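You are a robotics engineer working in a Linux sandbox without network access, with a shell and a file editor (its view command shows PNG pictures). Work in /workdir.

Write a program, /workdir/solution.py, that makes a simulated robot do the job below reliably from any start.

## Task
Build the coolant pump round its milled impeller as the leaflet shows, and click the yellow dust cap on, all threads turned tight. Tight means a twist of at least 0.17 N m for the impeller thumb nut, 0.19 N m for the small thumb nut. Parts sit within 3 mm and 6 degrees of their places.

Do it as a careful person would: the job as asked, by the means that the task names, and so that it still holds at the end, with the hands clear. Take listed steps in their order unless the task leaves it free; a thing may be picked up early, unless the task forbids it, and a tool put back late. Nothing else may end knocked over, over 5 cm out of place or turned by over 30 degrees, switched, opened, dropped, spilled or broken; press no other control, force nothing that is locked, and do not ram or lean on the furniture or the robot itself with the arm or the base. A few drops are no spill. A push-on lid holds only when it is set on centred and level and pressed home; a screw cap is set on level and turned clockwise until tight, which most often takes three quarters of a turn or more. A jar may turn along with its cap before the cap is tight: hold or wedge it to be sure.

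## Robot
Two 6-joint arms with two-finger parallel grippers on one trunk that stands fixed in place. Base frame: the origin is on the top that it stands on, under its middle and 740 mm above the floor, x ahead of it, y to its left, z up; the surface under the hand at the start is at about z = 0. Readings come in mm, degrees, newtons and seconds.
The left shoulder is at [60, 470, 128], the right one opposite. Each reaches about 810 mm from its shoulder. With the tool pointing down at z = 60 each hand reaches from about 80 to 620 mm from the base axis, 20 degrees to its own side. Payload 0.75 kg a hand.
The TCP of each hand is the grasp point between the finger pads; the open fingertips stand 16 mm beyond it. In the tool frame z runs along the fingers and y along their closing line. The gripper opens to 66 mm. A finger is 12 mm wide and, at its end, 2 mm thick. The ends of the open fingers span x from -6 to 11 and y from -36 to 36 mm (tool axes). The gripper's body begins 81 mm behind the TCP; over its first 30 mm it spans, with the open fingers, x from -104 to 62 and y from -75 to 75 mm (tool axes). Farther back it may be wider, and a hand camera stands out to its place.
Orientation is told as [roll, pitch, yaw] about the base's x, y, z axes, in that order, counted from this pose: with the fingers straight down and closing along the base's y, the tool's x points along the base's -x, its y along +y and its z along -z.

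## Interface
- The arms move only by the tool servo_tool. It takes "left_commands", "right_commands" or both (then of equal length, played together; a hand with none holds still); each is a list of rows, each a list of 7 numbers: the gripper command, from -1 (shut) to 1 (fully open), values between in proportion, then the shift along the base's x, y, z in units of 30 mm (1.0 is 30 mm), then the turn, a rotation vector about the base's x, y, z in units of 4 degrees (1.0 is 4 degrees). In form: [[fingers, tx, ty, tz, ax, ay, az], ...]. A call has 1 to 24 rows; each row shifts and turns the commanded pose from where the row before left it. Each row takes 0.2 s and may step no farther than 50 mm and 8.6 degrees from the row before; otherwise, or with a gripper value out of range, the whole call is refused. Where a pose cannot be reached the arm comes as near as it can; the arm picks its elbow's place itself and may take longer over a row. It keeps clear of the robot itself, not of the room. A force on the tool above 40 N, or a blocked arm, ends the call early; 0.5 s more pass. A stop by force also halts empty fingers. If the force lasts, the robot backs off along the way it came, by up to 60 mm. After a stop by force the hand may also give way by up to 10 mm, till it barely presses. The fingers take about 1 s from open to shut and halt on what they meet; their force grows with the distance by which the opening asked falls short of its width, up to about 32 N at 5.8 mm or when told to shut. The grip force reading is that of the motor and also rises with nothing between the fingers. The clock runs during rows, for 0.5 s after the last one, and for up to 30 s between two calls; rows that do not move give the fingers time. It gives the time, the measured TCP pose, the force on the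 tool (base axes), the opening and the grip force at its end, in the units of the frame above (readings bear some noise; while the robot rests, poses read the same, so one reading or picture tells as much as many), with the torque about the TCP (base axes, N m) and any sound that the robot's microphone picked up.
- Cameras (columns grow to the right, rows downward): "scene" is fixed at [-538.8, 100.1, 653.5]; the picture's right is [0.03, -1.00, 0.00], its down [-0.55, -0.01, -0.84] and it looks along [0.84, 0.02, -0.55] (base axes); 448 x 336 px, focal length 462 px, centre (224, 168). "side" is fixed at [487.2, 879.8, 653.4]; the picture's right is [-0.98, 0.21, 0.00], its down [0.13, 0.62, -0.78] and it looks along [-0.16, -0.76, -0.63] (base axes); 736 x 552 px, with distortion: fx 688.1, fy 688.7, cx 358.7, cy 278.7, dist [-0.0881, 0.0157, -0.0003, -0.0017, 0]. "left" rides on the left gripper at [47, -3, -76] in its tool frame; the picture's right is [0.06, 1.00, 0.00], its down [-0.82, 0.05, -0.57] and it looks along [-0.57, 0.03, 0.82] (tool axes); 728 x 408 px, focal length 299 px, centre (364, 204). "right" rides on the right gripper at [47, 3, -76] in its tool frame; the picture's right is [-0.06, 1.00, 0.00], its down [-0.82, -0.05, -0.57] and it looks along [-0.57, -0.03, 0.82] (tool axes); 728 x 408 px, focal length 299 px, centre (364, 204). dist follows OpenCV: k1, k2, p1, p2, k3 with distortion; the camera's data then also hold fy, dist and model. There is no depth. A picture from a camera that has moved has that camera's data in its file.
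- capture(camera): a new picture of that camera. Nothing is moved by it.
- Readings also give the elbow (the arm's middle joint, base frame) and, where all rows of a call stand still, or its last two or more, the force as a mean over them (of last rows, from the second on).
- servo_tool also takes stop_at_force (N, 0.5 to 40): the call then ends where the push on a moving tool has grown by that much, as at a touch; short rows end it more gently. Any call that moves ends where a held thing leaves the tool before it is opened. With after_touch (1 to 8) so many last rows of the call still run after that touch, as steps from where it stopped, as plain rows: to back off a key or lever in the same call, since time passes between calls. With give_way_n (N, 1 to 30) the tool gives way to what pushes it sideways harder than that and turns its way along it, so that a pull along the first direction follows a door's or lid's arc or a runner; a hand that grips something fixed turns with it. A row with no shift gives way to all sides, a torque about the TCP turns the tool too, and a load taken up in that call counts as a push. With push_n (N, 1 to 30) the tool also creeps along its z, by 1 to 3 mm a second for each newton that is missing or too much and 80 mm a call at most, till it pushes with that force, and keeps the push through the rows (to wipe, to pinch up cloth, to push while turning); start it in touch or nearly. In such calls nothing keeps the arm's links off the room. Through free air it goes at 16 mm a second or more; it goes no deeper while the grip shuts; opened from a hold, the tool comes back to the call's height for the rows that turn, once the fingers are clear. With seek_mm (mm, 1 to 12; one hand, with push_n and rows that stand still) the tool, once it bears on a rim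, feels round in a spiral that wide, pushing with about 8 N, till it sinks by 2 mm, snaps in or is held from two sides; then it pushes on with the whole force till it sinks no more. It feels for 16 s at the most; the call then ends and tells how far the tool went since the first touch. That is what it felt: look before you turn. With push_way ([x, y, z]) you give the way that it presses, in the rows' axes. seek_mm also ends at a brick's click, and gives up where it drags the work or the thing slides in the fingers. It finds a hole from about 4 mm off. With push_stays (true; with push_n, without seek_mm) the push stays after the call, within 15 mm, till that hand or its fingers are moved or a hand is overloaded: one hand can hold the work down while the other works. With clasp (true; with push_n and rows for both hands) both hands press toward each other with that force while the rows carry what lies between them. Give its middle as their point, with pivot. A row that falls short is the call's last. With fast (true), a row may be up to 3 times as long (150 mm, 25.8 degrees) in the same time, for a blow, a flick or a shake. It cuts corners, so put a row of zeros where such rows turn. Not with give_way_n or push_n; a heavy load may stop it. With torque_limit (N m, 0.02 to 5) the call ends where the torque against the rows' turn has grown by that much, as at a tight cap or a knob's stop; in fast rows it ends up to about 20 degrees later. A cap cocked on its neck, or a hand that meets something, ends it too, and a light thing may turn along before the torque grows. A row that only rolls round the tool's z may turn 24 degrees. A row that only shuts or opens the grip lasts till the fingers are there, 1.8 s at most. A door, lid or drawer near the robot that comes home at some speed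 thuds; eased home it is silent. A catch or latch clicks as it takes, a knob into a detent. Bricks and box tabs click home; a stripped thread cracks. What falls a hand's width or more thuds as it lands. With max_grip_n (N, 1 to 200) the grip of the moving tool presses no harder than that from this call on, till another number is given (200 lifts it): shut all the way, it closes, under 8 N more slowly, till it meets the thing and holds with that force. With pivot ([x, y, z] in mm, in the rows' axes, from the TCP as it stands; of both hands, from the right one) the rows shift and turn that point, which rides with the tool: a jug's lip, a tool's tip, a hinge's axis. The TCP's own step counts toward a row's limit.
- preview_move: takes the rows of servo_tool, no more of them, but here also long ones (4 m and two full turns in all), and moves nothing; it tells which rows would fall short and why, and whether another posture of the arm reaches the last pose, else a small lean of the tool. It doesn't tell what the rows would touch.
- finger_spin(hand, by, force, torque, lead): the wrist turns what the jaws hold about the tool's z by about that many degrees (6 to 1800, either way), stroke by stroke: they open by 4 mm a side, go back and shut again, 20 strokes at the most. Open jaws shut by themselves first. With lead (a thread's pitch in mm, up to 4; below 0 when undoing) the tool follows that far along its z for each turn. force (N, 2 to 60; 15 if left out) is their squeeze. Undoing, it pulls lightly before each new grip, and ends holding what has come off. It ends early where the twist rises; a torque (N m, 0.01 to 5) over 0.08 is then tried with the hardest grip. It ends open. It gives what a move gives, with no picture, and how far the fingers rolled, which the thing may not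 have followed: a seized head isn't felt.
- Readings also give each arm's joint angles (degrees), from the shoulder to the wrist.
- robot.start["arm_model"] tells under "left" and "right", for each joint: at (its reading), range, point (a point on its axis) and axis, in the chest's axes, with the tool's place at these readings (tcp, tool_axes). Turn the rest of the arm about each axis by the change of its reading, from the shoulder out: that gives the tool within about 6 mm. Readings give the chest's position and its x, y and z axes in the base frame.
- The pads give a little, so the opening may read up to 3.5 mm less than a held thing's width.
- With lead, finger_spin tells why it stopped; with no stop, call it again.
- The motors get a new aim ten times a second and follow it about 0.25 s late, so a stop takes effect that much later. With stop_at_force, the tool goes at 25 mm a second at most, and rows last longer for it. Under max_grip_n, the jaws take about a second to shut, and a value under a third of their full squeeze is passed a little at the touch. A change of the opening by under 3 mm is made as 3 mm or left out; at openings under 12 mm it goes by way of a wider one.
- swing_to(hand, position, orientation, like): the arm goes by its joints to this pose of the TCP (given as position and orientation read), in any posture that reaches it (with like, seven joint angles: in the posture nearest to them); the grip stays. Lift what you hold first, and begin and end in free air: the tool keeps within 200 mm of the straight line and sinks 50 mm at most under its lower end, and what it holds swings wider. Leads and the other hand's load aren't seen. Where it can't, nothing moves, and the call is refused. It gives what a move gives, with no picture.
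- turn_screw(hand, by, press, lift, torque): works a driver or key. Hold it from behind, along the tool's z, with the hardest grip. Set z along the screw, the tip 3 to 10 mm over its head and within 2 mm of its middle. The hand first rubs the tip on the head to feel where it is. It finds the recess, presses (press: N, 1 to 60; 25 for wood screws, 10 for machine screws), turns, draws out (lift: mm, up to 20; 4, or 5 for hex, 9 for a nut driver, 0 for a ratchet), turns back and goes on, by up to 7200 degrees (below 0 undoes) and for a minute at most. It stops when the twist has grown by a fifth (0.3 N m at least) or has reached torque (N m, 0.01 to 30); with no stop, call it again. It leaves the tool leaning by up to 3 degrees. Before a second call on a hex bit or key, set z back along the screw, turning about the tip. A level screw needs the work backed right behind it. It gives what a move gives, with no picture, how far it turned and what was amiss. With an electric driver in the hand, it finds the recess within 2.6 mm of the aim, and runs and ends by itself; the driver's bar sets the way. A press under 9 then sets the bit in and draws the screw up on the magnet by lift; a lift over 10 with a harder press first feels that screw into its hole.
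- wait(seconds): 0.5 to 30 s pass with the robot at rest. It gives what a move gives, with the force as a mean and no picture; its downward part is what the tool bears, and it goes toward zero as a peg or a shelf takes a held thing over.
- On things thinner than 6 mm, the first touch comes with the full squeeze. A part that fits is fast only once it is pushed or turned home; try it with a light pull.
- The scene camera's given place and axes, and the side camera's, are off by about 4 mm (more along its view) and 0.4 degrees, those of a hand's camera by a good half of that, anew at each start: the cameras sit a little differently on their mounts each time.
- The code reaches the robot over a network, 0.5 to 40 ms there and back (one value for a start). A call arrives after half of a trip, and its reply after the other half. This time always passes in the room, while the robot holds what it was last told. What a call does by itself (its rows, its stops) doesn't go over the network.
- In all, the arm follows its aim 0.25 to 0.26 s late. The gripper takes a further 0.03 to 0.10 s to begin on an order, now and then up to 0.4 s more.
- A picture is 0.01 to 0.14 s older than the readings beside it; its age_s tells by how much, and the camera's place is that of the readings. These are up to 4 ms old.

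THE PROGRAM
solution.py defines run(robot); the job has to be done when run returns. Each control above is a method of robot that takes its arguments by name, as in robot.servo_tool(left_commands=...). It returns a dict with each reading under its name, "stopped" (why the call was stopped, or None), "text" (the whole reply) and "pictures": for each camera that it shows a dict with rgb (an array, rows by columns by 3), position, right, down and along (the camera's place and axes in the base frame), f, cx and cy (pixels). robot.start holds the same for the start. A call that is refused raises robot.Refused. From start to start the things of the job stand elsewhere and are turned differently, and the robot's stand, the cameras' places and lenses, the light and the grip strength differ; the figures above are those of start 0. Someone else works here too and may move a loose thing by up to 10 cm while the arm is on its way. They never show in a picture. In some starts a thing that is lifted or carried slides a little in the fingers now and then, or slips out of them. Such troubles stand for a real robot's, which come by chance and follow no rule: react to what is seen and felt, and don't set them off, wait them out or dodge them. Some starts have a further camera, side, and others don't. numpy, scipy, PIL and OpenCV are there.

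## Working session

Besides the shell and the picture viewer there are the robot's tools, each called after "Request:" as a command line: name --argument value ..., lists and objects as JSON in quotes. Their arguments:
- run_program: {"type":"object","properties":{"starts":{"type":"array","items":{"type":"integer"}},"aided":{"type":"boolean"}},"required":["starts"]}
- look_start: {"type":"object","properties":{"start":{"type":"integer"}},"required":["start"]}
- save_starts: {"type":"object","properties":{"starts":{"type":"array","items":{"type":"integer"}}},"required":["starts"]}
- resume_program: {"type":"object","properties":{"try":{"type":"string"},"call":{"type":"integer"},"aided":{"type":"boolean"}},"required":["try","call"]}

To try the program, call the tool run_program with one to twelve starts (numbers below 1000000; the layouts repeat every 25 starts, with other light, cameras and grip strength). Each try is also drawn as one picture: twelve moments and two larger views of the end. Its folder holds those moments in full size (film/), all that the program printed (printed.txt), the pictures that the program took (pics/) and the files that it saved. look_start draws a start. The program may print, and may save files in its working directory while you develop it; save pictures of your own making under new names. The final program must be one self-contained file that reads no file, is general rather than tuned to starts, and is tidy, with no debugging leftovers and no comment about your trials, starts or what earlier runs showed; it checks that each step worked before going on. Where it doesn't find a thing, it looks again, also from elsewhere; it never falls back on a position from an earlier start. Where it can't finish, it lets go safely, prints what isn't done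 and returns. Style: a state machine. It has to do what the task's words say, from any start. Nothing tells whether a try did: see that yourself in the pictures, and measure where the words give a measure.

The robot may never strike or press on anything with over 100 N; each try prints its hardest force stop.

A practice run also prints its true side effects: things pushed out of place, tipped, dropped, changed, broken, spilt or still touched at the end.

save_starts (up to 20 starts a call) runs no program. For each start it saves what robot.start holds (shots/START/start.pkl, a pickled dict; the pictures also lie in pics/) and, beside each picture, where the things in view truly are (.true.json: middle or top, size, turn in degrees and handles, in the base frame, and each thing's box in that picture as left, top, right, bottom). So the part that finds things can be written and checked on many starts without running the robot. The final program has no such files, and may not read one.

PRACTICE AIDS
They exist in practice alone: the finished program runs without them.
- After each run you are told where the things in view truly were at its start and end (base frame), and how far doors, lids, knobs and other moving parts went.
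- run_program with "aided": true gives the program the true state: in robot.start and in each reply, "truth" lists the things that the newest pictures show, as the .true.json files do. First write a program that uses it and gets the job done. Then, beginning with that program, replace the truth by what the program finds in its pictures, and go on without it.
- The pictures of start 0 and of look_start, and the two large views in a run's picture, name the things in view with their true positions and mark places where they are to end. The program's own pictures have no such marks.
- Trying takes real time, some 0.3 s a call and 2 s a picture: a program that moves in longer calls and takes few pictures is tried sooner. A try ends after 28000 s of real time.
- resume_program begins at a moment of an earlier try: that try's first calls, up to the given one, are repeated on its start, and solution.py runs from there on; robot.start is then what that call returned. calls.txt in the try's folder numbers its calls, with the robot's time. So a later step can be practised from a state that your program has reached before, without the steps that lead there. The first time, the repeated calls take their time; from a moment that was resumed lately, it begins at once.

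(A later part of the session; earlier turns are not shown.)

```bash
cd /workdir; cat src/g_room.py src/h_plan.py
```

```text
# ---------------------------------------------------------------------- room

def solid(cylinders=(), boxes=()):
    shape = Shape()
    shape.cylinders, shape.boxes = list(cylinders), list(boxes)
    return shape


class Room:
    """What stands where, and ways for the arms that keep clear of it."""

    CELL = 15
    CELLS = np.stack(np.meshgrid(np.arange(-330, 751, CELL), np.arange(-690, 751, CELL), [0.0], indexing="ij"), -1)[:, :, 0]

    def __init__(self, arms):
        self.things, self.pins_left = [], len(POCKETS)
        self.lost = {}                                          # where a kind of part was dropped, so that it may lie any way up
        self.mirages = []                                       # what seemed to be there from afar, but was not
        self.pedestal = Thing(Kind("pedestal", pedestal_shape(), [GREEN, WHITE, BLUE], 100, PLATE, 360), None)
        self.bare = np.zeros(self.CELLS.shape[:2], bool)        # where the table's top has been seen
        self.searched = np.zeros_like(self.bare)                # what has been seen well since a search began
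        mast, feet = pose([0, 0, 70], rot([0, -18.4, 0])), [pose(arm.linkage.shoulder * [1, 1, 0]) for arm in arms]
        self.fixtures = [(solid([(0, 0, 45, 0, 0, 40), (0, 0, 32, 0, 40, 95)]), pose()), (solid([(0, 0, 22, 0, 0, 600)]), mast)]
        self.fixtures += [(solid([(0, 0, 105, 0, 0, 20), (0, 0, 80, 0, 20, 150), (-135, 0, 50, 0, 0, 50)]), T) for T in feet]
        self.berth = [(solid([(0, 0, 32, 0, 0, 600)]), mast)]   # about what the robot keeps free round itself
        self.berth += [(solid([(0, 0, 116, 0, 0, 92)], [(-100, 0, 0, 95, 66, 0, 97)]), T) for T in feet]
        self.dice = np.random.default_rng(0)

    def add_leaflet(self, T):
        """Enters the leaflet's board, its foot, and the wall behind it."""
        self.fixtures += [(solid(boxes=[(0, 0, 0, 218, 8, 0, 312)]), T @ LEAFLET_LEAN),
                          (solid(boxes=[(0, 100, 0, 215, 100, 0, 3), (0, 830, 0, 1200, 600, 0, 1200)]), T)]

    def screens(self):
        return self.fixtures + [(self.pedestal.kind.shape, self.pedestal.T)] * (self.pedestal.T is not None)

    def hiding(self, picture):
        """What may hide a part that is being handled, in a camera's frame."""
        holders = [thing for thing in self.things if thing.kind is HOLDER]
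        return [(thing.kind.shape, inverse(picture.camera) @ thing.T) for thing in [self.pedestal, *holders]]

    def forget(self, thing):
        self.things = [other for other in self.things if other is not thing]

    def dismiss(self, thing):
        """Forgets a thing that a close look has not borne out, and keeps it from being seen from afar again."""
        self.forget(thing)
        self.mirages += [thing] * int(thing.scale < 1)

    def lose(self, kind, place):
        self.lost[kind] = place
        self.pins_left += kind is PIN

    def in_view(self, picture, points, least_scale):
        """Which points a picture shows, steeply and large enough."""
        eye, scale = picture.camera[:3, 3], picture.scale_at(points)
        seen = carry(inverse(picture.camera), points)
        shown = (seen[:, 2] > 60) & (scale > least_scale) & (eye[2] > 0.6 * norm(points[:, :2] - eye[:2], axis=1))
        shown[shown] = picture.shows(picture.project(seen[shown]), 8)
        shown[shown] = ~hidden(points[shown], eye, self.screens(), 10)
        return shown

    def observe(self, picture):
        """Takes in the loose parts that a picture shows, and forgets those that it shows to be gone. Returns the former."""
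        cells = self.CELLS.reshape(-1, 3)
        shown = self.in_view(picture, cells, 0.3)
        colours = picture.colours_at(picture.project(carry(inverse(picture.camera), cells[shown])))
        self.bare.reshape(-1)[np.flatnonzero(shown)[colours == TABLE]] = True
        self.searched.reshape(-1)[shown & (picture.scale_at(cells) > 0.7)] = True
        expected = [thing for thing in self.things if not thing.in_holder
                    and self.in_view(picture, thing.T[None, :3, 3], min(0.8 * thing.scale, 1.0))[0]]
        for thing in expected:
            within = silhouette(picture, thing.kind, thing.T)[0]
            if not thing.kind.mirrors and len(within) and (within == TABLE).mean() > 0.9:
                self.forget(thing)
        kinds = [*LOOSE, *(fallen for kind in self.lost for fallen in kind.fallen[:1 if kind is PIN else None])]
        seen = [new for new in sightings(picture, kinds, self.screens(), expected)
                if not any(new.kind is old.kind and new.overlaps(old) and new.scale < 1.3 * old.scale for old in self.mirages)]
        for new in list(seen):
            rivals = [thing for thing in self.things if not thing.in_holder and thing.overlaps(new)]
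            better = new.scale > 1.2 and new.likeness > 0.5 or all(new.worth > 0.8 * thing.worth for thing in rivals)
            if better:
                self.things = [thing for thing in self.things if thing not in rivals] + [new]
            if new.kind is HOLDER and new.likeness > 0.45 and (better or not any(thing.in_holder for thing in self.things)):
                pins = pins_in(picture, new, self.pins_left > 0)
                if PIN in self.lost and new.scale > 1.1 and all(pin.likeness < 0.45 for pin in pins):
                    pins = stray_pin(picture, new) or pins
                self.things = [thing for thing in self.things if not thing.in_holder] + pins
                self.pins_left *= bool(pins)
                seen += pins
        note_sightings(picture, seen)  #dbg
        return [thing for thing in seen if thing in self.things]

    def gap(self, middles, radii, but=()):
        """For each set of balls, how near it comes to anything."""
        least = np.full(len(middles), 100.0)
        low, high = middles.min((0, 1)) - 200, middles.max((0, 1)) + 200
        near = [(thing.kind.shape, thing.T) for thing in self.things
                if thing not in but and (thing.T[:3, 3] > low).all() and (thing.T[:3, 3] < high).all()]
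        for shape, T in self.screens() + near:
            least = np.minimum(least, (shape.gap(carry(inverse(T), middles)) - radii).min(1))
        for shape, T in self.berth:
            gap = (shape.gap(carry(inverse(T), middles)) - radii).min(1)
            least = np.minimum(least, np.maximum(gap, gap / 5))
        return least

    def clearance(self, arm, angles, width, but=(), load=True):
        middles, radii = arm.balls(angles, width, load)
        return np.minimum(self.gap(middles, radii, but), (middles[..., 2] - radii)[:, radii > 15].min(1) + 5)

    def routes(self, arm, goal):
        """Ways to the angles goal, the short, high and clear ones first. At a tight end, they begin with a sidestep."""
        def raised(angles, height, radius):
            T = arm.linkage.forward(angles)
            T[2, 3] = max(T[2, 3], height)
            wrist = T[:3, 3] - arm.linkage.hand * T[:3, 2] - arm.linkage.shoulder
            now = norm(wrist[:2])
            wanted = min(max(now, 190), radius, np.sqrt(max(575 ** 2 - wrist[2] ** 2, 1e4)))
            return arm.linkage.solve(shifted(T, np.r_[wrist[:2] * (wanted / now - 1), 0]))

        def sidestep(angles, gap):
            if gap > 45 and self.dice.random() < 0.7:
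                return angles
            T, (x, y, z, turn) = arm.linkage.forward(angles), self.dice.uniform([-70, -70, 0, -60], [70, 70, 60, 60])
            aside = arm.linkage.solve(pose(T[:3, 3] + (x, y, z), rot_z(turn) @ T[:3, :3]))
            return aside if arm.allows(aside) and abs(aside[5] - angles[5]) < 120 else angles

        def gaps(path):
            middles, radii = arm.balls(path, arm.width if arm.load else max(arm.width, arm.opening))
            return np.minimum(self.gap(middles, radii), (middles[..., 2] - radii).min(1) - 40)

        def way(first, last, height, radius):
            between = [raised(first, height, 600), raised(first, height, radius), raised(last, height, radius), raised(last, height, 600)]
            path = arm.sweep([first, *between * bool(height or radius < 600), last, goal])
            steps, free = np.arange(len(path)), gaps(path)
            wanted = np.minimum(45, np.minimum(ends[0] + 8 * steps, ends[1] + 8 * steps[::-1]))
            return len(path) + 4 * max((wanted - free).max(), 0), free.min(), path

        ends, shapes = gaps([arm.angles, goal]), list(itertools.product((0, 140, 200, 260, 330), (600, 400, 300, 200)))
        ways = sorted((way(arm.angles, goal, *shape) for shape in shapes), key=lambda w: w[0])
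        note(f"  route gap {ways[0][1]:.0f} ends", ends, level=0 if ways[0][1] < min(*ends, 25) - 3 else 3)  #dbg
        yield from (path for _, least, path in ways[:3] if least > min(*ends, 25) - 3)
        ways += [way(sidestep(arm.angles, ends[0]), sidestep(goal, ends[1]), *shape) for shape in shapes * 12]
        note("  detours", [(round(w[0]), round(w[1])) for w in sorted(ways, key=lambda w: w[0])[:4]])  #dbg
        yield from (path for _, _, path in sorted(ways, key=lambda w: w[0])[:10])
# ------------------------------------------------------------------ planning

class Step:
    """A part and its seat on the pedestal.

    entry is how far above the seat it first meets what guides it, and rest where it comes to lie by a push
    of that many newtons. A nut is turned down from there.
    """

    def __init__(self, kind, place, entry, turns=range(0, 360, 15), push=7, rest=0, pitch=0):
        self.kind, self.entry, self.push, self.rest, self.pitch = kind, entry, push, rest, pitch
        self.seats = [pose(place, rot_z(turn)) for turn in turns]


STEPS = [Step(SEAL, (0, 0, 40), SHAFT_TOP - 40, push=13),
         Step(SPACER, (0, 0, 49), SHAFT_TOP - 49),
         *(Step(PIN, polar(HOLE_CIRCLE, angle, 26), 14) for angle in HOLES),
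         Step(IMPELLER, (0, 0, 58), SHAFT_TOP - 58, range(30, 390, 60)),
         Step(IMPELLER_NUT, (0, 0, 89), SHAFT_TOP - 89, push=6, rest=7, pitch=1.25),
         Step(CASING, (0, 0, 40), STUD_TOP - 40, [0]),
         Step(COVER, (0, 0, 80), STUD_TOP - 80, [0, 120, 240]),
         *(Step(NUT, polar(STUD_CIRCLE, angle, 88), STUD_TOP - 88, push=6, rest=6, pitch=1) for angle in STUDS),
         Step(CAP, (0, 0, 108), 10, push=18)]

NEVER = 1e3     # the cost of what cannot be done


def tip_for(kind):
    """The point of the tool that is set on a part's axis or wall; nuts turn about the tool's own axis."""
    return TIP * [0, 1, 1] if kind in (NUT, IMPELLER_NUT) else TIP


def opening_for(kind):
    return min(kind.width + 21, Arm.OPEN)


def let_go_at(kind):
    """How wide the fingers open on the pedestal; inside the casing there is little room."""
    return kind.width + (5 if kind is CASING else 8)


def lift_off(T):
    """From a grasp, the tool goes straight up till the part is free, and then back along its axis."""
    return shifted(T, 24 * UP), shifted(T, 24 * UP) @ pose(-30 * UP)


def grasps(kind):
    """Tool poses in the part's frame, and how far each leans from the part's axis."""
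    if kind is not kind.upright:
        return fallen_grasps(kind)
    if kind is CASING:
        spots = [(polar(34, angle), angle + turn) for angle in range(0, 360, 60) for turn in (90, -90)]
    else:
        spots = [(np.zeros(3), turn) for turn in range(0, 360, 60 if kind is IMPELLER else 15)]
    leans, corner = ((0, -8, 8, -16), 0) if kind is CASING else ((0, -8, 8, -16, 16, -24, 24, -30), 1 / 13)
    poses = [pose(spot + UP * (kind.grip_z + abs(lean) * corner), rot_z(turn) @ DOWN @ rot([0, lean, 0])) @ pose(-tip_for(kind))
             for lean in leans for spot, turn in spots]
    return np.array(poses), np.repeat(np.abs(leans), len(spots))


def fallen_grasps(kind):
    """Like grasps, for a fallen part: across its round wall, at best with the tool leaning toward its top, camera up."""
    poses, leans, middle = [], [], carry(kind.lie, UP * kind.grip_z)
    for lean, flip in itertools.product((-20, 0, 10, 20, 30, 40), (0, 180)):
        T = pose(middle, DOWN @ rot([0, lean, 0]) @ rot_z(flip)) @ pose(4 * UP - TIP)
        T = shifted(T, UP * max(0.7 - carry(T, TIP + [(-5, 0, 0), (5, 0, 0)])[:, 2].min(), 0))
        for turn in range(0, 360, kind.period or 15):
            poses.append(pose(axes=rot_z(turn)) @ T)
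            leans.append(abs(tilt_of(kind.lie) - lean) + flip / 6)
    return np.array(poses), np.array(leans)


def ways_down(kind, held):
    """Poses in which a load may be put on the table, with their costs: upright, about to stand up, or on its side."""
    hinge = held[1, :3] * [1, 1, 0] / norm(held[1, :2])
    tilts = [(tilt, abs(tilt)) for tilt in range(-kind.totter, kind.totter + 1, 10)]
    tilts += [(tilt + 180, cost) for tilt, cost in tilts] if kind.reversible else []
    for tilt, cost in tilts + [(90, 100), (-90, 100)] * bool(kind.fallen):
        axes = rot(hinge * tilt)
        if -70 < np.degrees(np.arctan2(*(held[:3, :3] @ axes[2])[::2] * (1, -1))) < 50:
            yield pose(-UP * (kind.rim @ axes[2]).min(), axes), cost


def distinct(poses):
    """The numbers of the poses that differ, and for each pose which of them it is."""
    _, first, back = np.unique(np.round(poses.reshape(-1, 16) + 1e-4, 2), axis=0, return_index=True, return_inverse=True)
    return first, back.ravel()


class Planner:
    """Chooses arms, grasps and places by their cost: for little room, a stretched elbow and a twisted wrist."""

    def __init__(self, arms, room):
        self.arms, self.room, self.banned = arms, room, []

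    def costs(self, arm, poses, lifts, width, elbow, but=(), twist=0):
        """The cost of each tool pose, reached from the given offsets, with an elbow bent that far at least."""
        first, back = distinct(poses)
        ways = np.repeat(poses[first][:, None], lifts.shape[-2], 1)
        ways[..., :3, 3] += lifts[first] if lifts.ndim == 3 else lifts
        angles = arm.angles_for(ways)
        bend = angles[..., 2].min(1)
        possible = arm.allows(angles).all(1) & (bend > elbow)
        cost = np.full(len(ways), NEVER)
        if possible.any():
            room = self.room.clearance(arm, angles[possible].reshape(-1, 6), width, but, load=False)
            room = room.reshape(-1, ways.shape[1]).min(1)
            at = angles[possible, 0]
            cost[possible] = (np.interp(room, (-3, -2.9, 0, 4, 15), (NEVER, 20, 8, 3, 0)) + np.maximum(60 - bend[possible], 0) ** 2 / 25
                              + np.abs(at[:, 5] - twist) / 50 + np.maximum(np.abs(at[:, 5]) - 140, 0) / 3 + np.abs(at[:, 3]) / 10)
        for other, T in self.banned:
            if other is arm:
                cost[norm((ways[:, 0] - T)[:, :3] * [40, 40, 40, 1], axis=(1, 2)) < 12] = NEVER
        return cost[back]

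    def edges_in_view(self, arm, kind, grips, poses):
        """How much of the pedestal the camera sees past a part, for each grip of it and each pose of the tool."""
        picture, pedestal = arm.mounted(copy.copy(arm.view), kind.width), self.room.pedestal
        return np.array([picture.visible_edges(pedestal.kind.shape, inverse(T @ arm.mount) @ pedestal.T,
                                               [(kind.shape, inverse(grip @ arm.mount))])[4].sum()
                         for grip, T in zip(grips, poses)])

    def seat_costs(self, arm, step, grips, elbow=44):
        """For each pose of the tool in the part's frame, the cost of setting the part on each of its seats."""
        poses = (self.room.pedestal.T @ np.array(step.seats) @ grips[:, None]).reshape(-1, 4, 4)
        lifts = np.outer((0, 12, step.entry + 30), UP)
        cost = self.costs(arm, poses, lifts, let_go_at(step.kind), elbow, twist=-60 * (step.pitch > 0))
        able = np.flatnonzero(cost < NEVER)
        if len(able):
            first, back = distinct(poses[able])
            edges = self.edges_in_view(arm, step.kind, grips[able[first] // len(step.seats)],
                                       pose(UP * (step.entry + 5)) @ poses[able[first]])
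            cost[able] += np.interp(edges, (10, 20, 35), (25, 6, 0))[back]
        return cost.reshape(len(grips), -1)

    def overview(self, arm, T):
        """A pose near T from which an arm sees much of the pedestal past its load."""
        sight_line = (T @ arm.mount)[:3, 2] * [1, 1, 0]
        poses = [shifted(T, UP * up - sight_line / norm(sight_line) * back) for back in (0, 30, 60, 90) for up in (0, 30)]
        poses = [T] + [arm.pose_at(angles) for angles in self.in_the_clear(arm, poses[1:], 10)]
        edges = self.edges_in_view(arm, arm.load.kind, [inverse(arm.held)] * len(poses), poses)
        note("  overview", edges, level=1)  #dbg
        return poses[np.minimum(edges, 40).argmax()]

    def plan(self, thing, step, present=None):
        """The arm and the grasp for a thing, and whether they bring it to its seat or only to a better place."""
        kind, best = thing.kind, (NEVER, None)
        grips, leans = grasps(kind)
        but = [other for other in self.room.things if other is thing or thing.in_holder and other.kind is HOLDER]
        for arm in self.arms:
            poses = thing.T @ grips
            lifts = -poses[:, None, :3, 2] * np.array([0, 15, kind.deep + 40])[:, None]
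            fetch = self.costs(arm, poses, lifts, opening_for(kind), 38, but) + (leans / 8) ** 2
            if arm is present:
                fetch += np.minimum(norm(poses[:, :3, :3] - arm.pose[:3, :3], axis=(1, 2)) * 8, 2.5) - 4
            direct = fetch + self.seat_costs(arm, step, inverse(kind.lie) @ grips).min(1) + NEVER * (leans > 30 * (not step.pitch))
            for cost, straight in ((direct, True), (fetch + (60 if kind is PIN else 30), False)):
                if cost.min() < best[0] and cost.min() < NEVER / 2:
                    best = cost.min(), (arm, grips[cost.argmin()], straight)
        return best

    def resting_place(self, arm, step):
        """A free pose on the table for an arm's load, from where an upright hand can take it to its seat."""
        room, kind = self.room, step.kind
        grips, leans = grasps(kind)
        builder = min(self.arms, key=lambda other: self.seat_costs(other, step, grips[leans == 0]).min())
        free = cv2.distanceTransform(room.bare.astype(np.uint8), cv2.DIST_L2, 5) * room.CELL - kind.radius
        cells, free = room.CELLS[free > 10], free[free > 10]
        free = np.minimum(free + 15, room.gap(cells[:, None] + UP * 15, np.array([kind.radius])))
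        cost = np.interp(free, (15, 30, 55), (NEVER, 8, 0)) + norm(cells[:, :2] - room.pedestal.T[:2, 3], axis=1) / 100
        for other in (arm, builder):
            cost += np.interp(norm(cells[:, :2] - other.linkage.shoulder[:2], axis=1), (150, 230, 500, 580, 640), (50, 0, 0, 12, 50))
        best, lifts = (NEVER, None), np.outer((0, 20, 60), UP)
        for i, (way, tilt_cost) in itertools.product(np.argsort(cost)[:12], ways_down(kind, arm.held)):
            places = np.array([pose(cells[i], rot_z(turn)) @ way for turn in range(0, 360, 15)])
            total = cost[i] + tilt_cost + self.costs(arm, places @ inverse(arm.held), lifts, kind.width + 16, 38)
            total += self.costs(builder, pose(cells[i]) @ grips[leans == 0], lifts, opening_for(kind), 42).min()
            best = min(best, (total.min(), places[total.argmin()]), key=lambda choice: choice[0])
        return best[1]

    def in_the_clear(self, arm, poses, least=40):
        """The angles of those poses that an arm can take with room to spare."""
        angles = arm.angles_for(np.array(poses))
        angles = angles[arm.allows(angles) & (angles[:, 2] > 38)]
        return angles[self.room.clearance(arm, angles, arm.OPEN) > least] if len(angles) else angles

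    def hover(self, arm, thing, T):
        """Angles from which the camera sees all of a thing that is to be gripped at pose T."""
        kind = thing.kind
        wide, back = (45 if kind.upright is PIN else kind.radius), kind.deep + 45
        poses = [T @ pose([side * wide, 0, -back - far * wide]) for side, far in ((0.5, 0.8), (0, 0.8), (0.5, 0), (0, 0))]
        return [*self.in_the_clear(arm, poses, 15), arm.angles_for(poses[-1])][0]

    def round_shoulder(self, arm, radius, angle, height, twist=0):
        """An upright tool pose; the angle counts from straight ahead toward the other arm."""
        angle *= -np.sign(arm.linkage.shoulder[1])
        return pose(arm.linkage.shoulder * [1, 1, 0] + polar(radius, angle, height), rot_z(angle + twist) @ DOWN)

    def parking(self, arm):
        poses = [self.round_shoulder(arm, radius, angle, 250) for radius in (210, 170) for angle in (45, 65, 85, 105)]
        return [*self.in_the_clear(arm, poses), arm.angles_for(poses[-1])][0]

    def pedestal_views(self, arm):
        """Angles from which an arm's camera sees the pedestal, from different sides."""
        middle = self.room.pedestal.T[:3, 3]
        way = bearing(middle - arm.linkage.shoulder)
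        middle = middle - polar(max(norm((middle - arm.linkage.shoulder)[:2]) - 510, 0), way)
        return self.in_the_clear(arm, [pose(middle - polar(60, way + turn) + UP * height, rot_z(way + turn) @ DOWN)
                                       for turn, height in ((0, 185), (70, 185), (-70, 185), (-35, 230), (35, 230), (0, 260))], 25)

    def lookout(self, hints):
        """The arm and the angles from which most is seen of what has not been searched, above all near the hints."""
        cells = self.room.CELLS[::2, ::2][~self.room.searched[::2, ::2]]
        cells = cells[self.room.gap(cells[:, None] + UP, np.zeros(1)) > 5]
        interest = sum(weight * np.exp(-(norm(cells[:, :2] - place[:2], axis=1) / spread) ** 2) for place, spread, weight in hints)
        best = (0.5, None, None)
        for arm in self.arms:
            picture = copy.copy(arm.view)
            poses = [self.round_shoulder(arm, radius, angle, 230, twist) for radius in (220, 340, 460)
                     for angle in range(-25, 140, 20) for twist in range(-150, 151, 60)]
            for angles in self.in_the_clear(arm, poses):
                picture.camera = arm.pose_at(angles) @ arm.mount
                gain = interest[self.room.in_view(picture, cells, 0.75)].sum() / (1 + np.abs(angles - arm.angles).max() / 400)
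                best = max(best, (gain, arm, angles), key=lambda choice: choice[0])
        return best[1:]
```

```bash
cd /workdir; sed -n 1,290p src/i_job.py
```

```text
# ----------------------------------------------------------------------- job

class GiveUp(Exception):
    """The job cannot be finished."""


class Job:
    """The state machine. Each state is a method that returns the next one."""

    TIGHT = 0.27        # N m

    def __init__(self, robot):
        self.robot, self.calibration = robot, Calibration()
        self.arms = [Arm(robot, hand, self.calibration) for hand in MOUNTS]
        self.room = Room(self.arms)
        self.planner, self.pedestal = Planner(self.arms, self.room), self.room.pedestal
        self.steps, self.tries, self.parked = list(STEPS), Counter(), []
        self.arm = self.thing = self.grasp = self.seat = self.last_place = None
        self.direct = False                 # whether the grasp serves for the seat
        self.turned, self.fast = 0.0, False  # how far a nut has been turned; whether it is tight, or the cap is home

    @property
    def step(self):
        return self.steps[0]

    def run(self, state=None):
        state = state or self.set_up
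        try:
            while state:
                note_state(self, state)  #dbg
                try:
                    state = state()
                except (Trouble, self.robot.Refused) as trouble:
                    print(f"Trouble: {trouble}")
                    self.attempt("getting over trouble", 6)
                    state = self.recover
        except GiveUp as reason:
            print(f"Giving up: {reason}")
            self.stand_down()
        print("Not done: " + ", ".join(step.kind.name for step in self.steps) if self.steps else "The pump is built.")

    def attempt(self, what, limit):
        self.tries[what] += 1
        if self.tries[what] > limit:
            raise GiveUp(f"{what} has failed {limit} times")

    # Moving and looking

    def travel(self, arm, goal):
        """Goes to a pose or to angles, after parking the other arm."""
        for other in self.arms:
            if other is not arm:
                self.park(other)
        if arm in self.parked:
            self.parked.remove(arm)
            arm.adrift = True       # a stop of the other arm resets this one's aim too
        self.drive(arm, arm.angles_for(goal) if goal.ndim == 2 else goal)

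    def drive(self, arm, angles):
        for _ in range(3):
            path = next(filter(arm.reaches, self.room.routes(arm, angles)), None)
            if path is None:
                raise NoWay(f"the {arm.hand} arm finds no way")
            if arm.follow(path):
                return
            if arm.reply["stopped"]:
                arm.rise(arm.pose[2, 3] + 30)
        raise Trouble(f"the {arm.hand} arm does not get through")

    def park(self, arm):
        if arm not in self.parked:
            arm.opening = arm.opening if arm.load else arm.OPEN
            self.drive(arm, self.planner.parking(arm))
            self.parked.append(arm)

    def fixed_views(self):
        """New pictures of the fixed cameras, with both arms out of the way."""
        for arm in self.arms:
            self.park(arm)
        return [Picture(self.robot.capture(camera=name)["pictures"][name])
                for name in ("scene", "side") if name in self.robot.start["pictures"]]

    def look_round(self, hints):
        """A hand's picture of a piece of the table that has not been searched yet, if there is one."""
        arm, angles = self.planner.lookout(hints)
        if arm:
            self.travel(arm, angles)
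            return arm.look()

    def see_pedestal(self, arm, picture, reach=0, least=0.33, if_hidden=False):
        """Improves the calibration by a picture of the pedestal. Tells whether it was seen where it is thought to be."""
        shape, T = self.pedestal.kind.shape, inverse(picture.camera) @ self.calibration.pedestal()
        screens = [(arm.load.kind.shape, inverse(arm.mount) @ arm.held)] if arm.load else []
        screens += [(self.step.kind.shape, T @ self.seat)] if not arm.load and self.seat is not None else []
        if reach < 20 and picture.visible_edges(shape, T, screens)[4].sum() < 18:
            note("  pedestal hidden")  #dbg
            return if_hidden
        if reach > 10:
            spread = (30, 30, 10, 5, 5, 8)
            fit = picture.search(shape, T, spread, reach, range(-6, 7, 3), screens)
            for _ in range(2):
                fit = max(fit, picture.fit(shape, fit.T, spread, (10, 6, 4, 2.5, 1.5, 1.5), screens), key=lambda f: f.worth)
        else:
            fit = picture.fit(shape, T, (5, 5, 5, 2, 2, 2), screens=screens)
            if reach:
                fit = max(fit, picture.search(shape, T, (5, 5, 5, 2, 2, 2), reach, screens=screens), key=lambda f: f.worth)
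        seen = fit.share > least and fit.count > 15 and self.calibration.learn(arm, fit, 60)
        note(f"  pedestal {seen} share {fit.share:.2f} n {fit.count:.0f}", step_between(T, fit.T), level=0 if not seen else 1 if reach else 2)  #dbg
        self.pedestal.T = self.calibration.pedestal()
        return seen

    def track_pedestal(self, arm, picture):
        """Like see_pedestal, for a pedestal that may have been pushed since it was last seen."""
        self.calibration.pedestal_nudged()
        if self.see_pedestal(arm, picture, 15):
            return True
        self.calibration.pedestal_anew(self.pedestal.T)
        return self.see_pedestal(arm, picture, 80, least=0.4)

    def see_load(self, arm, picture):
        """Finds how the load sits in the fingers."""
        fit = fit_in_hand(picture, arm.load, arm.held, arm.mount, self.room.hiding(picture))
        note(f"  load share {fit.share:.2f}", step_between(arm.held, arm.mount @ fit.T), "w", arm.width, level=1 if norm(step_between(arm.held, arm.mount @ fit.T)) < 3 and fit.share > 0.5 else 0)  #dbg
        arm.held, arm.load.likeness = arm.mount @ fit.T, max(fit.share, 0.75)

    def see_seated(self, picture):
        """Where a picture shows the step's part at its seat or above it, if it does."""
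        kind, back = self.step.kind, inverse(picture.camera)
        seat, screens = self.pedestal.T @ self.seat, self.room.hiding(picture)
        spread = (1, 1, 1.5, 1.5, 1.5, 3 if kind.period else 0.1)
        fits = [picture.fit(kind.shape, back @ seat @ pose(UP * height), spread, (4, 2.5, 1.5, 1.5), screens)
                for height in np.arange(0, self.step.entry + 3, 3)]
        fit = max(fits, key=lambda f: f.worth + 0.08 * (f is fits[0]))
        note(f" CHECK {kind.name} share {fit.share:.2f} n {fit.count:.0f}", step_between(back @ seat, fit.T), "seat", fits[0].share, "others", max(f.share for f in fits[2:]))  #dbg
        return picture.camera @ fit.T if fit.share > 0.45 else None

    def sink(self, arm, T, point, least=1.0):
        """Creeps till a point of the tool is as at pose T, going down by least at any rate."""
        way = arm.miss(T, point)
        way[2] = min(way[2], -least)
        if not arm.creep(way):
            raise Trouble("the hand was stopped on its way down")

    def over_seat(self, height):
        """The tool's pose with the load that high above its seat."""
        return self.calibration.pedestal() @ pose(UP * height) @ self.seat @ inverse(self.arm.held)

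    def off_seat(self):
        """How far the load's foot lies from its seat."""
        return -self.arm.miss(self.over_seat(0), self.arm.held[:3, 3])

    def lower(self, way_left, slow_above, push):
        """Creeps down, by short steps at either end, till the hand pushes that hard or something snaps.

        way_left tells how far the load has to go; it is steered sideways only above slow_above.
        """
        arm, limit = self.arm, np.clip(self.arm.push, 2, 6) + push      # the joints' friction reads as a push
        for _ in range(40):
            way = way_left()
            if arm.push > limit or way[2] > 4 or arm.snapped:
                break
            down = 3 if -way[2] > slow_above - 4 else np.clip(-way[2] - 3, 3, 6)
            whole = arm.creep(np.r_[way[:2] * (-way[2] > slow_above), -down])
            note("  lower", down, -way_left() @ rot_z(arm.angles[0]), arm.reply[arm.hand + "_ft_force"], level=1 if arm.push > limit else 2)  #dbg
            if not whole:
                break

    def take_hold(self):
        """Shuts the fingers on the chosen thing. Tells whether they hold something of its width."""
        arm, thing, kind = self.arm, self.thing, self.step.kind
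        arm.grip(0, kind.squeeze)
        arm.snapped = False
        if abs(arm.width - kind.width + 1) > 4:
            note("  wrong width", arm.width)  #dbg
            return False
        self.room.forget(thing)
        self.room.pins_left, thing.in_holder = self.room.pins_left - thing.in_holder, False
        arm.load, arm.held, thing.likeness = thing, inverse(arm.pose) @ thing.T, 0.75
        arm.held[1, 3] -= carry(arm.held @ self.grasp, TIP)[1]
        arm.held, self.grasp, thing.kind = arm.held @ thing.kind.lie, inverse(thing.kind.lie) @ self.grasp, kind
        self.see_load(arm, arm.look())
        return True

    def let_go(self, opening):
        arm = self.arm
        arm.ease()
        arm.load = None
        arm.grip(opening)
        arm.rise(max(arm.pose[2, 3] + 40, 150 * (norm(arm.pose[:2, 3] - self.pedestal.T[:2, 3]) < 100)))

    # States

    def set_up(self):
        pictures = {name: Picture(data) for name, data in self.robot.start["pictures"].items()}
        for arm in self.arms:
            picture = pictures.pop(arm.hand, None)
            if picture is None or arm.width < arm.OPEN - 5:
                arm.grip(arm.OPEN)
                picture = arm.look()
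            arm.find_mount(picture)
            arm.view = arm.mounted(picture)
        board, score = find_leaflet(list(pictures.values()))
        note("leaflet", board[:2, 3], bearing(board[:3, 0]), score)  #dbg
        self.room.add_leaflet(board)
        return self.find_pedestal

    def find_pedestal(self):
        self.attempt("finding the pedestal", 5)
        self.pedestal.T, self.room.searched[:] = None, False
        pictures = self.fixed_views()
        while all(pictures):
            found = [thing for picture in pictures for thing in sightings(picture, [self.pedestal.kind], self.room.fixtures)]
            if found:
                self.pedestal.T = max(found, key=lambda thing: thing.likeness).T
                self.calibration.pedestal_anew(self.pedestal.T)
                for picture in pictures:
                    self.room.observe(picture)
                return self.calibrate
            self.room.observe(pictures[0])
            pictures = [self.look_round([(np.array([250, 0]), 250, 1)])]
        return self.find_pedestal

    def calibrate(self):
        """Each arm looks at the pedestal from three sides; once it knows its errors, one side will do."""
        for arm in [arm for arm in self.arms if not arm.calibrated] or [self.arm]:
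            good, wanted = 0, 1 if arm.calibrated else 3
            for angles in self.planner.pedestal_views(arm):
                self.travel(arm, angles)
                picture = arm.look()
                good += self.see_pedestal(arm, picture, 15 if good else 60, least=0.4)
                if good == wanted:
                    break
            else:
                self.calibration.arm_anew(arm)
                return self.find_pedestal
            arm.calibrated = True
            self.room.observe(arm.mounted(picture))
            note("offsets", arm.hand, self.calibration.errors(arm)[0], self.calibration.state[36:])  #dbg
        return self.carry_on

    def carry_on(self):
        """Takes up the step where it was left."""
        if self.arm and self.arm.load:
            return self.align
        return self.find if self.seat is None else self.check

    def next_step(self):
        self.tries.clear()
        self.last_place, self.seat, self.turned, self.fast = None, None, 0.0, False
        return self.find if self.steps else self.finish

    def find(self):
        """Chooses the likeliest of the parts that the step may need."""
        things = [thing for thing in self.room.things if thing.kind.upright is self.step.kind]
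        if not things:
            return self.search
        near = self.arm.pose[:2, 3] if self.arm and self.last_place is not None else np.zeros(2)
        self.thing = max(things, key=lambda thing: thing.worth - norm(thing.T[:2, 3] - near) / 500)
        return self.approach

    def search(self):
        """Looks over the table, first with the fixed cameras, till the step's part is seen."""
        self.attempt(f"finding the {self.step.kind.name}", 6)
        room, kind = self.room, self.step.kind
        room.searched[:] = False
        hints = [(self.pedestal.T[:3, 3], 330, 1)] + [(place, 120, 4) for place in (self.last_place, room.lost.get(kind)) if place is not None]
        hints += [(thing.T[:3, 3], 40, 20) for thing in room.things if thing.kind.colours == kind.colours and thing.scale < 0.7]
        pictures = self.fixed_views()
        while all(pictures):
            for picture in pictures:
                room.observe(picture)
            if any(thing.kind.upright is kind for thing in room.things):
                return self.find
            pictures = [self.look_round(hints)]
        room.mirages.clear()
        room.lose(kind, room.lost.get(kind))
        return self.search

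    def approach(self):
        """Hovers by the part till a picture confirms it and the best grasp lies straight ahead."""
        kind, hover = self.step.kind, None
        self.attempt(f"getting to the {kind.name}", 16)
        self.last_place = self.thing.T[:3, 3]
        for _ in range(4):
            cost, plan = self.planner.plan(self.thing, self.step, self.arm if hover is not None else None)
            if plan is None:
                break
            arm, self.grasp, self.direct = plan
            note(f" plan {arm.hand} lean {np.degrees(np.arcsin(self.grasp[2, 0])):.0f} direct {self.direct} cost {cost:.0f}", arm.angles_for(self.thing.T @ self.grasp), self.thing.T[:3, 3], level=1 if hover is not None else 0)  #dbg
            T = self.thing.T @ self.grasp
```

```bash
cd /workdir; sed -n 290,560p src/i_job.py
```

```text
            T = self.thing.T @ self.grasp
            if hover is not None and arm is self.arm and norm(step_between(hover, T)) < 20:
                if arm.reaches(arm.angles_for(np.array([T @ pose(-30 * UP), T, *lift_off(T)]))):
                    return self.pick
                self.planner.banned.append((arm, T))
                continue
            self.arm, hover, arm.opening = arm, T, arm.OPEN
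            try:
                self.travel(arm, self.planner.hover(arm, self.thing, T))
            except NoWay:
                self.planner.banned.append((arm, T))
                return self.approach
            seen = [thing for thing in self.room.observe(arm.look()) if thing.kind.upright is kind and thing.likeness > 0.42]
            if not seen:
                break
            if self.thing not in seen and self.thing in self.room.things:
                self.room.dismiss(self.thing)
            self.thing = min(seen, key=lambda thing: norm(thing.T[:3, 3] - self.thing.T[:3, 3]))
        else:
            return self.approach
        self.room.dismiss(self.thing)
        return self.find

    def pick(self):
        arm, thing, kind = self.arm, self.thing, self.thing.kind
        self.attempt(f"gripping the {kind.name}", 10)
        tip, deep = tip_for(kind), kind.deep

        def short_of_grasp(distance):
            return thing.T @ self.grasp @ pose(-distance * UP)

        arm.opening = opening_for(kind)
        arm.glide(short_of_grasp(deep + 32))
        arm.glide(short_of_grasp(deep + 22))
        self.sink(arm, short_of_grasp(deep + 10), tip)
        picture = arm.look()
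        start = inverse(picture.camera) @ thing.T
        spread = (2, 2, 0.5, 2, 2, 0.1) if kind is PIN else (5, 5, 1.5, 0.4, 0.4, 5 if kind.period else 0.1)
        fit = picture.search(kind.shape, start, spread, 6, screens=self.room.hiding(picture))
        note(f"  spot share {fit.share:.2f}", step_between(start, fit.T), level=1)  #dbg
        if fit.share < 0.4:
            return self.approach
        thing.T = picture.camera @ fit.T if kind is PIN else level(picture.camera @ fit.T)
        for distance in (deep + 3, deep / 2 + 1, 2.5, 0.3):
            self.sink(arm, short_of_grasp(distance), tip, 0.3)
        miss = step_between(short_of_grasp(0), arm.pose)
        note("  at grasp", miss, level=1)  #dbg
        if norm(arm.miss(short_of_grasp(0), tip)) > 3.5 or not self.take_hold():
            arm.grip(opening_for(kind))
            arm.glide(short_of_grasp(deep + 30))
            return self.approach
        for T in lift_off(arm.pose):
            arm.glide(T, 8)
        self.see_load(arm, arm.look())
        return self.align if self.direct else self.set_down

    def set_down(self):
        """Puts the load on a free piece of the table, to take it anew from there."""
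        arm = self.arm
        self.attempt(f"moving the {self.step.kind.name}", 7)
        thing, place = arm.load, self.planner.resting_place(arm, self.step)
        if place is None:
            raise GiveUp("there is no free place on the table")
        self.seat = None
        self.travel(arm, pose(UP * 50) @ place @ inverse(arm.held))
        self.see_load(arm, arm.look())
        arm.glide(pose(UP * 22) @ place @ inverse(arm.held))
        self.lower(lambda: -UP * carry(arm.pose @ arm.held, thing.kind.rim)[:, 2].min(), 50, 6)
        T = arm.pose @ arm.held
        note("  set down at", T[:3, 3], "tilt", tilt_of(T), "lean", tilt_of(arm.pose @ pose(axes=DOWN)), arm.angles, arm.push)  #dbg
        thing.T = pose(carry(T, UP * thing.kind.height / 2) * [1, 1, 0], level(T)[:3, :3] if thing.kind.period else None)
        self.let_go(opening_for(thing.kind) - 4)
        self.room.things.append(thing)
        self.thing = thing
        return self.approach

    def align(self):
        """Brings the load just over what guides it, watching the pedestal on the way down."""
        arm, step = self.arm, self.step
        self.attempt(f"lining up the {step.kind.name}", 10)
        costs = self.planner.seat_costs(arm, step, inverse(arm.held)[None], elbow=35)[0]
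        if costs.min() > NEVER / 2 or step.pitch and abs(arm.held[2, 2]) < np.cos(np.radians(4)):
            return self.set_down
        self.seat = step.seats[costs.argmin()]
        high = max(step.entry + 40, STUD_TOP + 20 - self.seat[2, 3])
        self.travel(arm, self.planner.overview(arm, self.over_seat(high)))
        picture = arm.look()
        self.see_load(arm, picture)
        if not self.track_pedestal(arm, picture):
            return self.find_pedestal
        if norm(self.off_seat()[:2]) > 12:
            self.travel(arm, self.over_seat(high))
        arm.glide(self.over_seat(step.entry + 28))
        arm.glide(self.over_seat(step.entry + 20))
        for height in (14, 9, 5, 2):
            self.sink(arm, self.over_seat(step.entry + height), arm.held[:3, 3])
            if height < 10:
                picture = arm.look()
                if height == 5:
                    self.see_load(arm, picture)
                if not self.see_pedestal(arm, picture, 8 * (height == 9), if_hidden=True):
                    return self.back_off
            note("  off", height, (self.off_seat() - UP * (step.entry + height)) @ rot_z(arm.angles[0]), rotvec((arm.pose @ inverse(self.over_seat(0)))[:3, :3]), level=1 if height == 2 else 2)  #dbg
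        return self.insert if norm(self.off_seat()[:2]) < 1.15 + 0.1 * self.tries[f"lining up the {step.kind.name}"] else self.back_off

    def back_off(self):
        self.arm.rise(self.over_seat(self.step.entry + 38)[2, 3], 6)
        return self.align

    def insert(self):
        """Lowers the load to where it rests; if it catches on a rim, the hand feels round for the way in."""
        arm, step = self.arm, self.step
        slack = min(3.2, (step.entry - step.rest) / 2 + 0.3)
        for last in (False, True):
            self.lower(lambda: -self.off_seat() + UP * step.rest, step.entry - step.rest, step.push)
            aside = norm(self.off_seat()[:2])
            if self.off_seat()[2] < step.rest + slack and aside < 5:
                self.fast = arm.snapped
                return self.screw if step.pitch else self.press if step.kind is CAP and not self.fast else self.release
            if last or step.kind is PIN and aside > 1.8:
                return self.back_off
            arm.seek(step.push + 4)
            note("  sought", self.off_seat(), arm.reply[arm.hand + "_ft_force"], [l[:300] for l in arm.reply["text"].splitlines() if not l.startswith(("left_", "right_", "time", "chest"))])  #dbg

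    def screw(self):
        """Turns a nut down, stroke by stroke and slowly toward the end, till it is tight."""
        arm, step, kind = self.arm, self.step, self.step.kind
        arm.load, thread = None, 360 * step.rest / step.pitch
        arm.ease(0.5)
        for _ in range(40):
            start, easy = arm.angles[5], thread - 60 - self.turned
            by, pace = (easy, 23) if easy > 5 else (100, 5)
            free = arm.twist(max(min(by, 150 - start), 0), pace, torque_limit=0.12)
            self.turned += arm.angles[5] - start
            note(f"  stroke {self.turned:.0f} tip", carry(inverse(self.pedestal.T @ self.seat) @ arm.pose, tip_for(kind)), f"j6 {arm.angles[5]:.0f} w {arm.width} Tq {arm.torque:.2f}", arm.reply[arm.hand + "_ft_force"], arm.slack, level=1)  #dbg
            if abs(arm.width - kind.width + 1) > 4:
                raise Trouble(f"the fingers have lost the {kind.name}")
            if (not free or arm.torque > 0.12) and self.tighten():
                self.fast = True
                return self.release
            if not free or arm.angles[5] > 140:
                self.regrip(max(step.rest * (1 - self.turned / thread), 0))
        raise GiveUp(f"the {kind.name} does not get tight")

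    def regrip(self, height):
        """Winds the open hand back and takes a nut that stands that high above its seat, upright and on its axis."""
        arm, kind = self.arm, self.step.kind
        arm.ease()
        arm.grip(kind.width + 9)
        arm.twist(-150 - arm.angles[5])
        place = carry(self.pedestal.T @ self.seat, UP * (height + kind.grip_z))
        T = pose(place, righting(-arm.pose[:3, 2]) @ arm.pose[:3, :3]) @ pose(-tip_for(kind))
        for aside, above, lean in ((1.8, 2.5, 1.5), (3, 4, 3), (3.5, 4.5, 3), (4.5, 6, 4)):
            way = arm.miss(T, tip_for(kind))
            if norm(way[:2]) < aside and abs(way[2]) < above and norm(step_between(arm.pose, T)[3:]) < lean:
                arm.ease(0.3)
                return arm.grip(0)
            arm.glide(T)
            note("  recentre", way, arm.miss(T, tip_for(kind)), level=1)  #dbg
        raise Trouble(f"the hand has strayed from the {kind.name}")

    def tighten(self):
        """Turns on in small steps while the twist grows. Tells whether it has reached its mark."""
        arm, last = self.arm, 0.0
        for count in range(16):
            if arm.angles[5] > 165:
                break
            arm.twist(2.5)
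            twist, last = (arm.torque + last) / 2, arm.torque
            note(f"  tighten j6 {arm.angles[5]:.1f} Tq {arm.torque:.3f}", level=1)  #dbg
            if twist > self.TIGHT or count == 15 and twist > 0.21:
                return True
            if count > 3 and twist < 0.07:
                break
        return False

    def press(self):
        """Lets the cap go and pushes it home with the shut fingertips."""
        arm, kind = self.arm, self.step.kind
        note("  cap rests", self.off_seat())  #dbg
        top = carry(self.pedestal.T @ self.seat, UP * kind.height)
        self.let_go(let_go_at(kind))
        if not arm.snapped:
            arm.grip(0)
            arm.glide(shifted(arm.pose, top + 18 * UP - carry(arm.pose, TIP)))
            self.lower(lambda: top - carry(arm.pose, TIP), 6, 29)
        self.fast = arm.snapped or carry(arm.pose, TIP)[2] < top[2] + 2.3
        return self.release

    def release(self):
        self.let_go(let_go_at(self.step.kind))
        return self.check

    def check(self):
        """Looks, from elsewhere too if need be, whether the part sits on its seat."""
        arm, step, kind = self.arm, self.step, self.step.kind
        tracked = False
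        for angles in [None, *self.planner.pedestal_views(arm)[:3]]:
            if angles is not None:
                arm.opening = arm.OPEN
                self.travel(arm, angles)
            picture = arm.look()
            tracked = self.track_pedestal(arm, picture)
            T = self.see_seated(picture) if tracked else None
            if T is not None:
                break
        else:
            if not tracked:
                return self.find_pedestal
            self.room.lose(kind, self.pedestal.T[:3, 3])
            self.seat, self.fast = None, False
            return self.find
        note_truth(self)  #dbg
        if T[2, 3] > self.seat[2, 3] + 3.5 or (step.pitch or kind is CAP) and not self.fast:
            self.thing.T = T
            return self.retake
        self.pedestal.kind.shape = self.pedestal.kind.shape.joined(kind.shape, bearing(self.seat[:3, 0]), self.seat[2, 3], self.seat[:2, 3], 0.5)
        self.steps.pop(0)
        return self.next_step

    def retake(self):
        """Grips a part anew that is on the pedestal but not home."""
        arm, kind = self.arm, self.step.kind
        self.attempt(f"seating the {kind.name}", 4)
        T, deep = self.thing.T @ self.grasp, kind.deep
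        arm.opening, self.fast = let_go_at(kind) + 2, False
        self.travel(arm, shifted(T, UP * max(deep + 35, 150 - T[2, 3])))
        self.see_pedestal(arm, arm.look(), 15)
        arm.glide(shifted(T, UP * (deep + 20)))
        for height in (deep + 10, deep + 3, deep / 2 + 1, 2.5, 0.3):
            self.sink(arm, shifted(T, UP * height), tip_for(kind), 0.3)
        return self.insert if self.take_hold() else self.release

    def recover(self):
        """Gets the hand into free air after trouble, and starts the step over."""
        for arm in self.arms:
            if arm.load and arm.width < 0.4 * arm.load.kind.width:
                self.room.lose(arm.load.kind, arm.pose[:3, 3])
                arm.load = None
                if norm(arm.pose[:2, 3] - self.pedestal.T[:2, 3]) > 110:
                    self.seat = None
            if arm not in self.parked:
                if not arm.load:
                    arm.grip(max(arm.opening, arm.width + 8))
                arm.rise(max(arm.pose[2, 3] + 20, 150))
        if self.pedestal.T is None or not all(arm.calibrated for arm in self.arms):
            return self.find_pedestal
        return self.carry_on

    def finish(self):
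        for arm in self.arms:
            self.park(arm)

    def stand_down(self):
        """Puts down what is held and clears the hands, as far as that can be done."""
        self.tries.clear()
        for action in [self.set_down] * bool(self.arm and self.arm.load) + [self.recover, self.finish]:
            with contextlib.suppress(Trouble, GiveUp, self.robot.Refused):
                action()


def run(robot):
    Job(robot).run()
```

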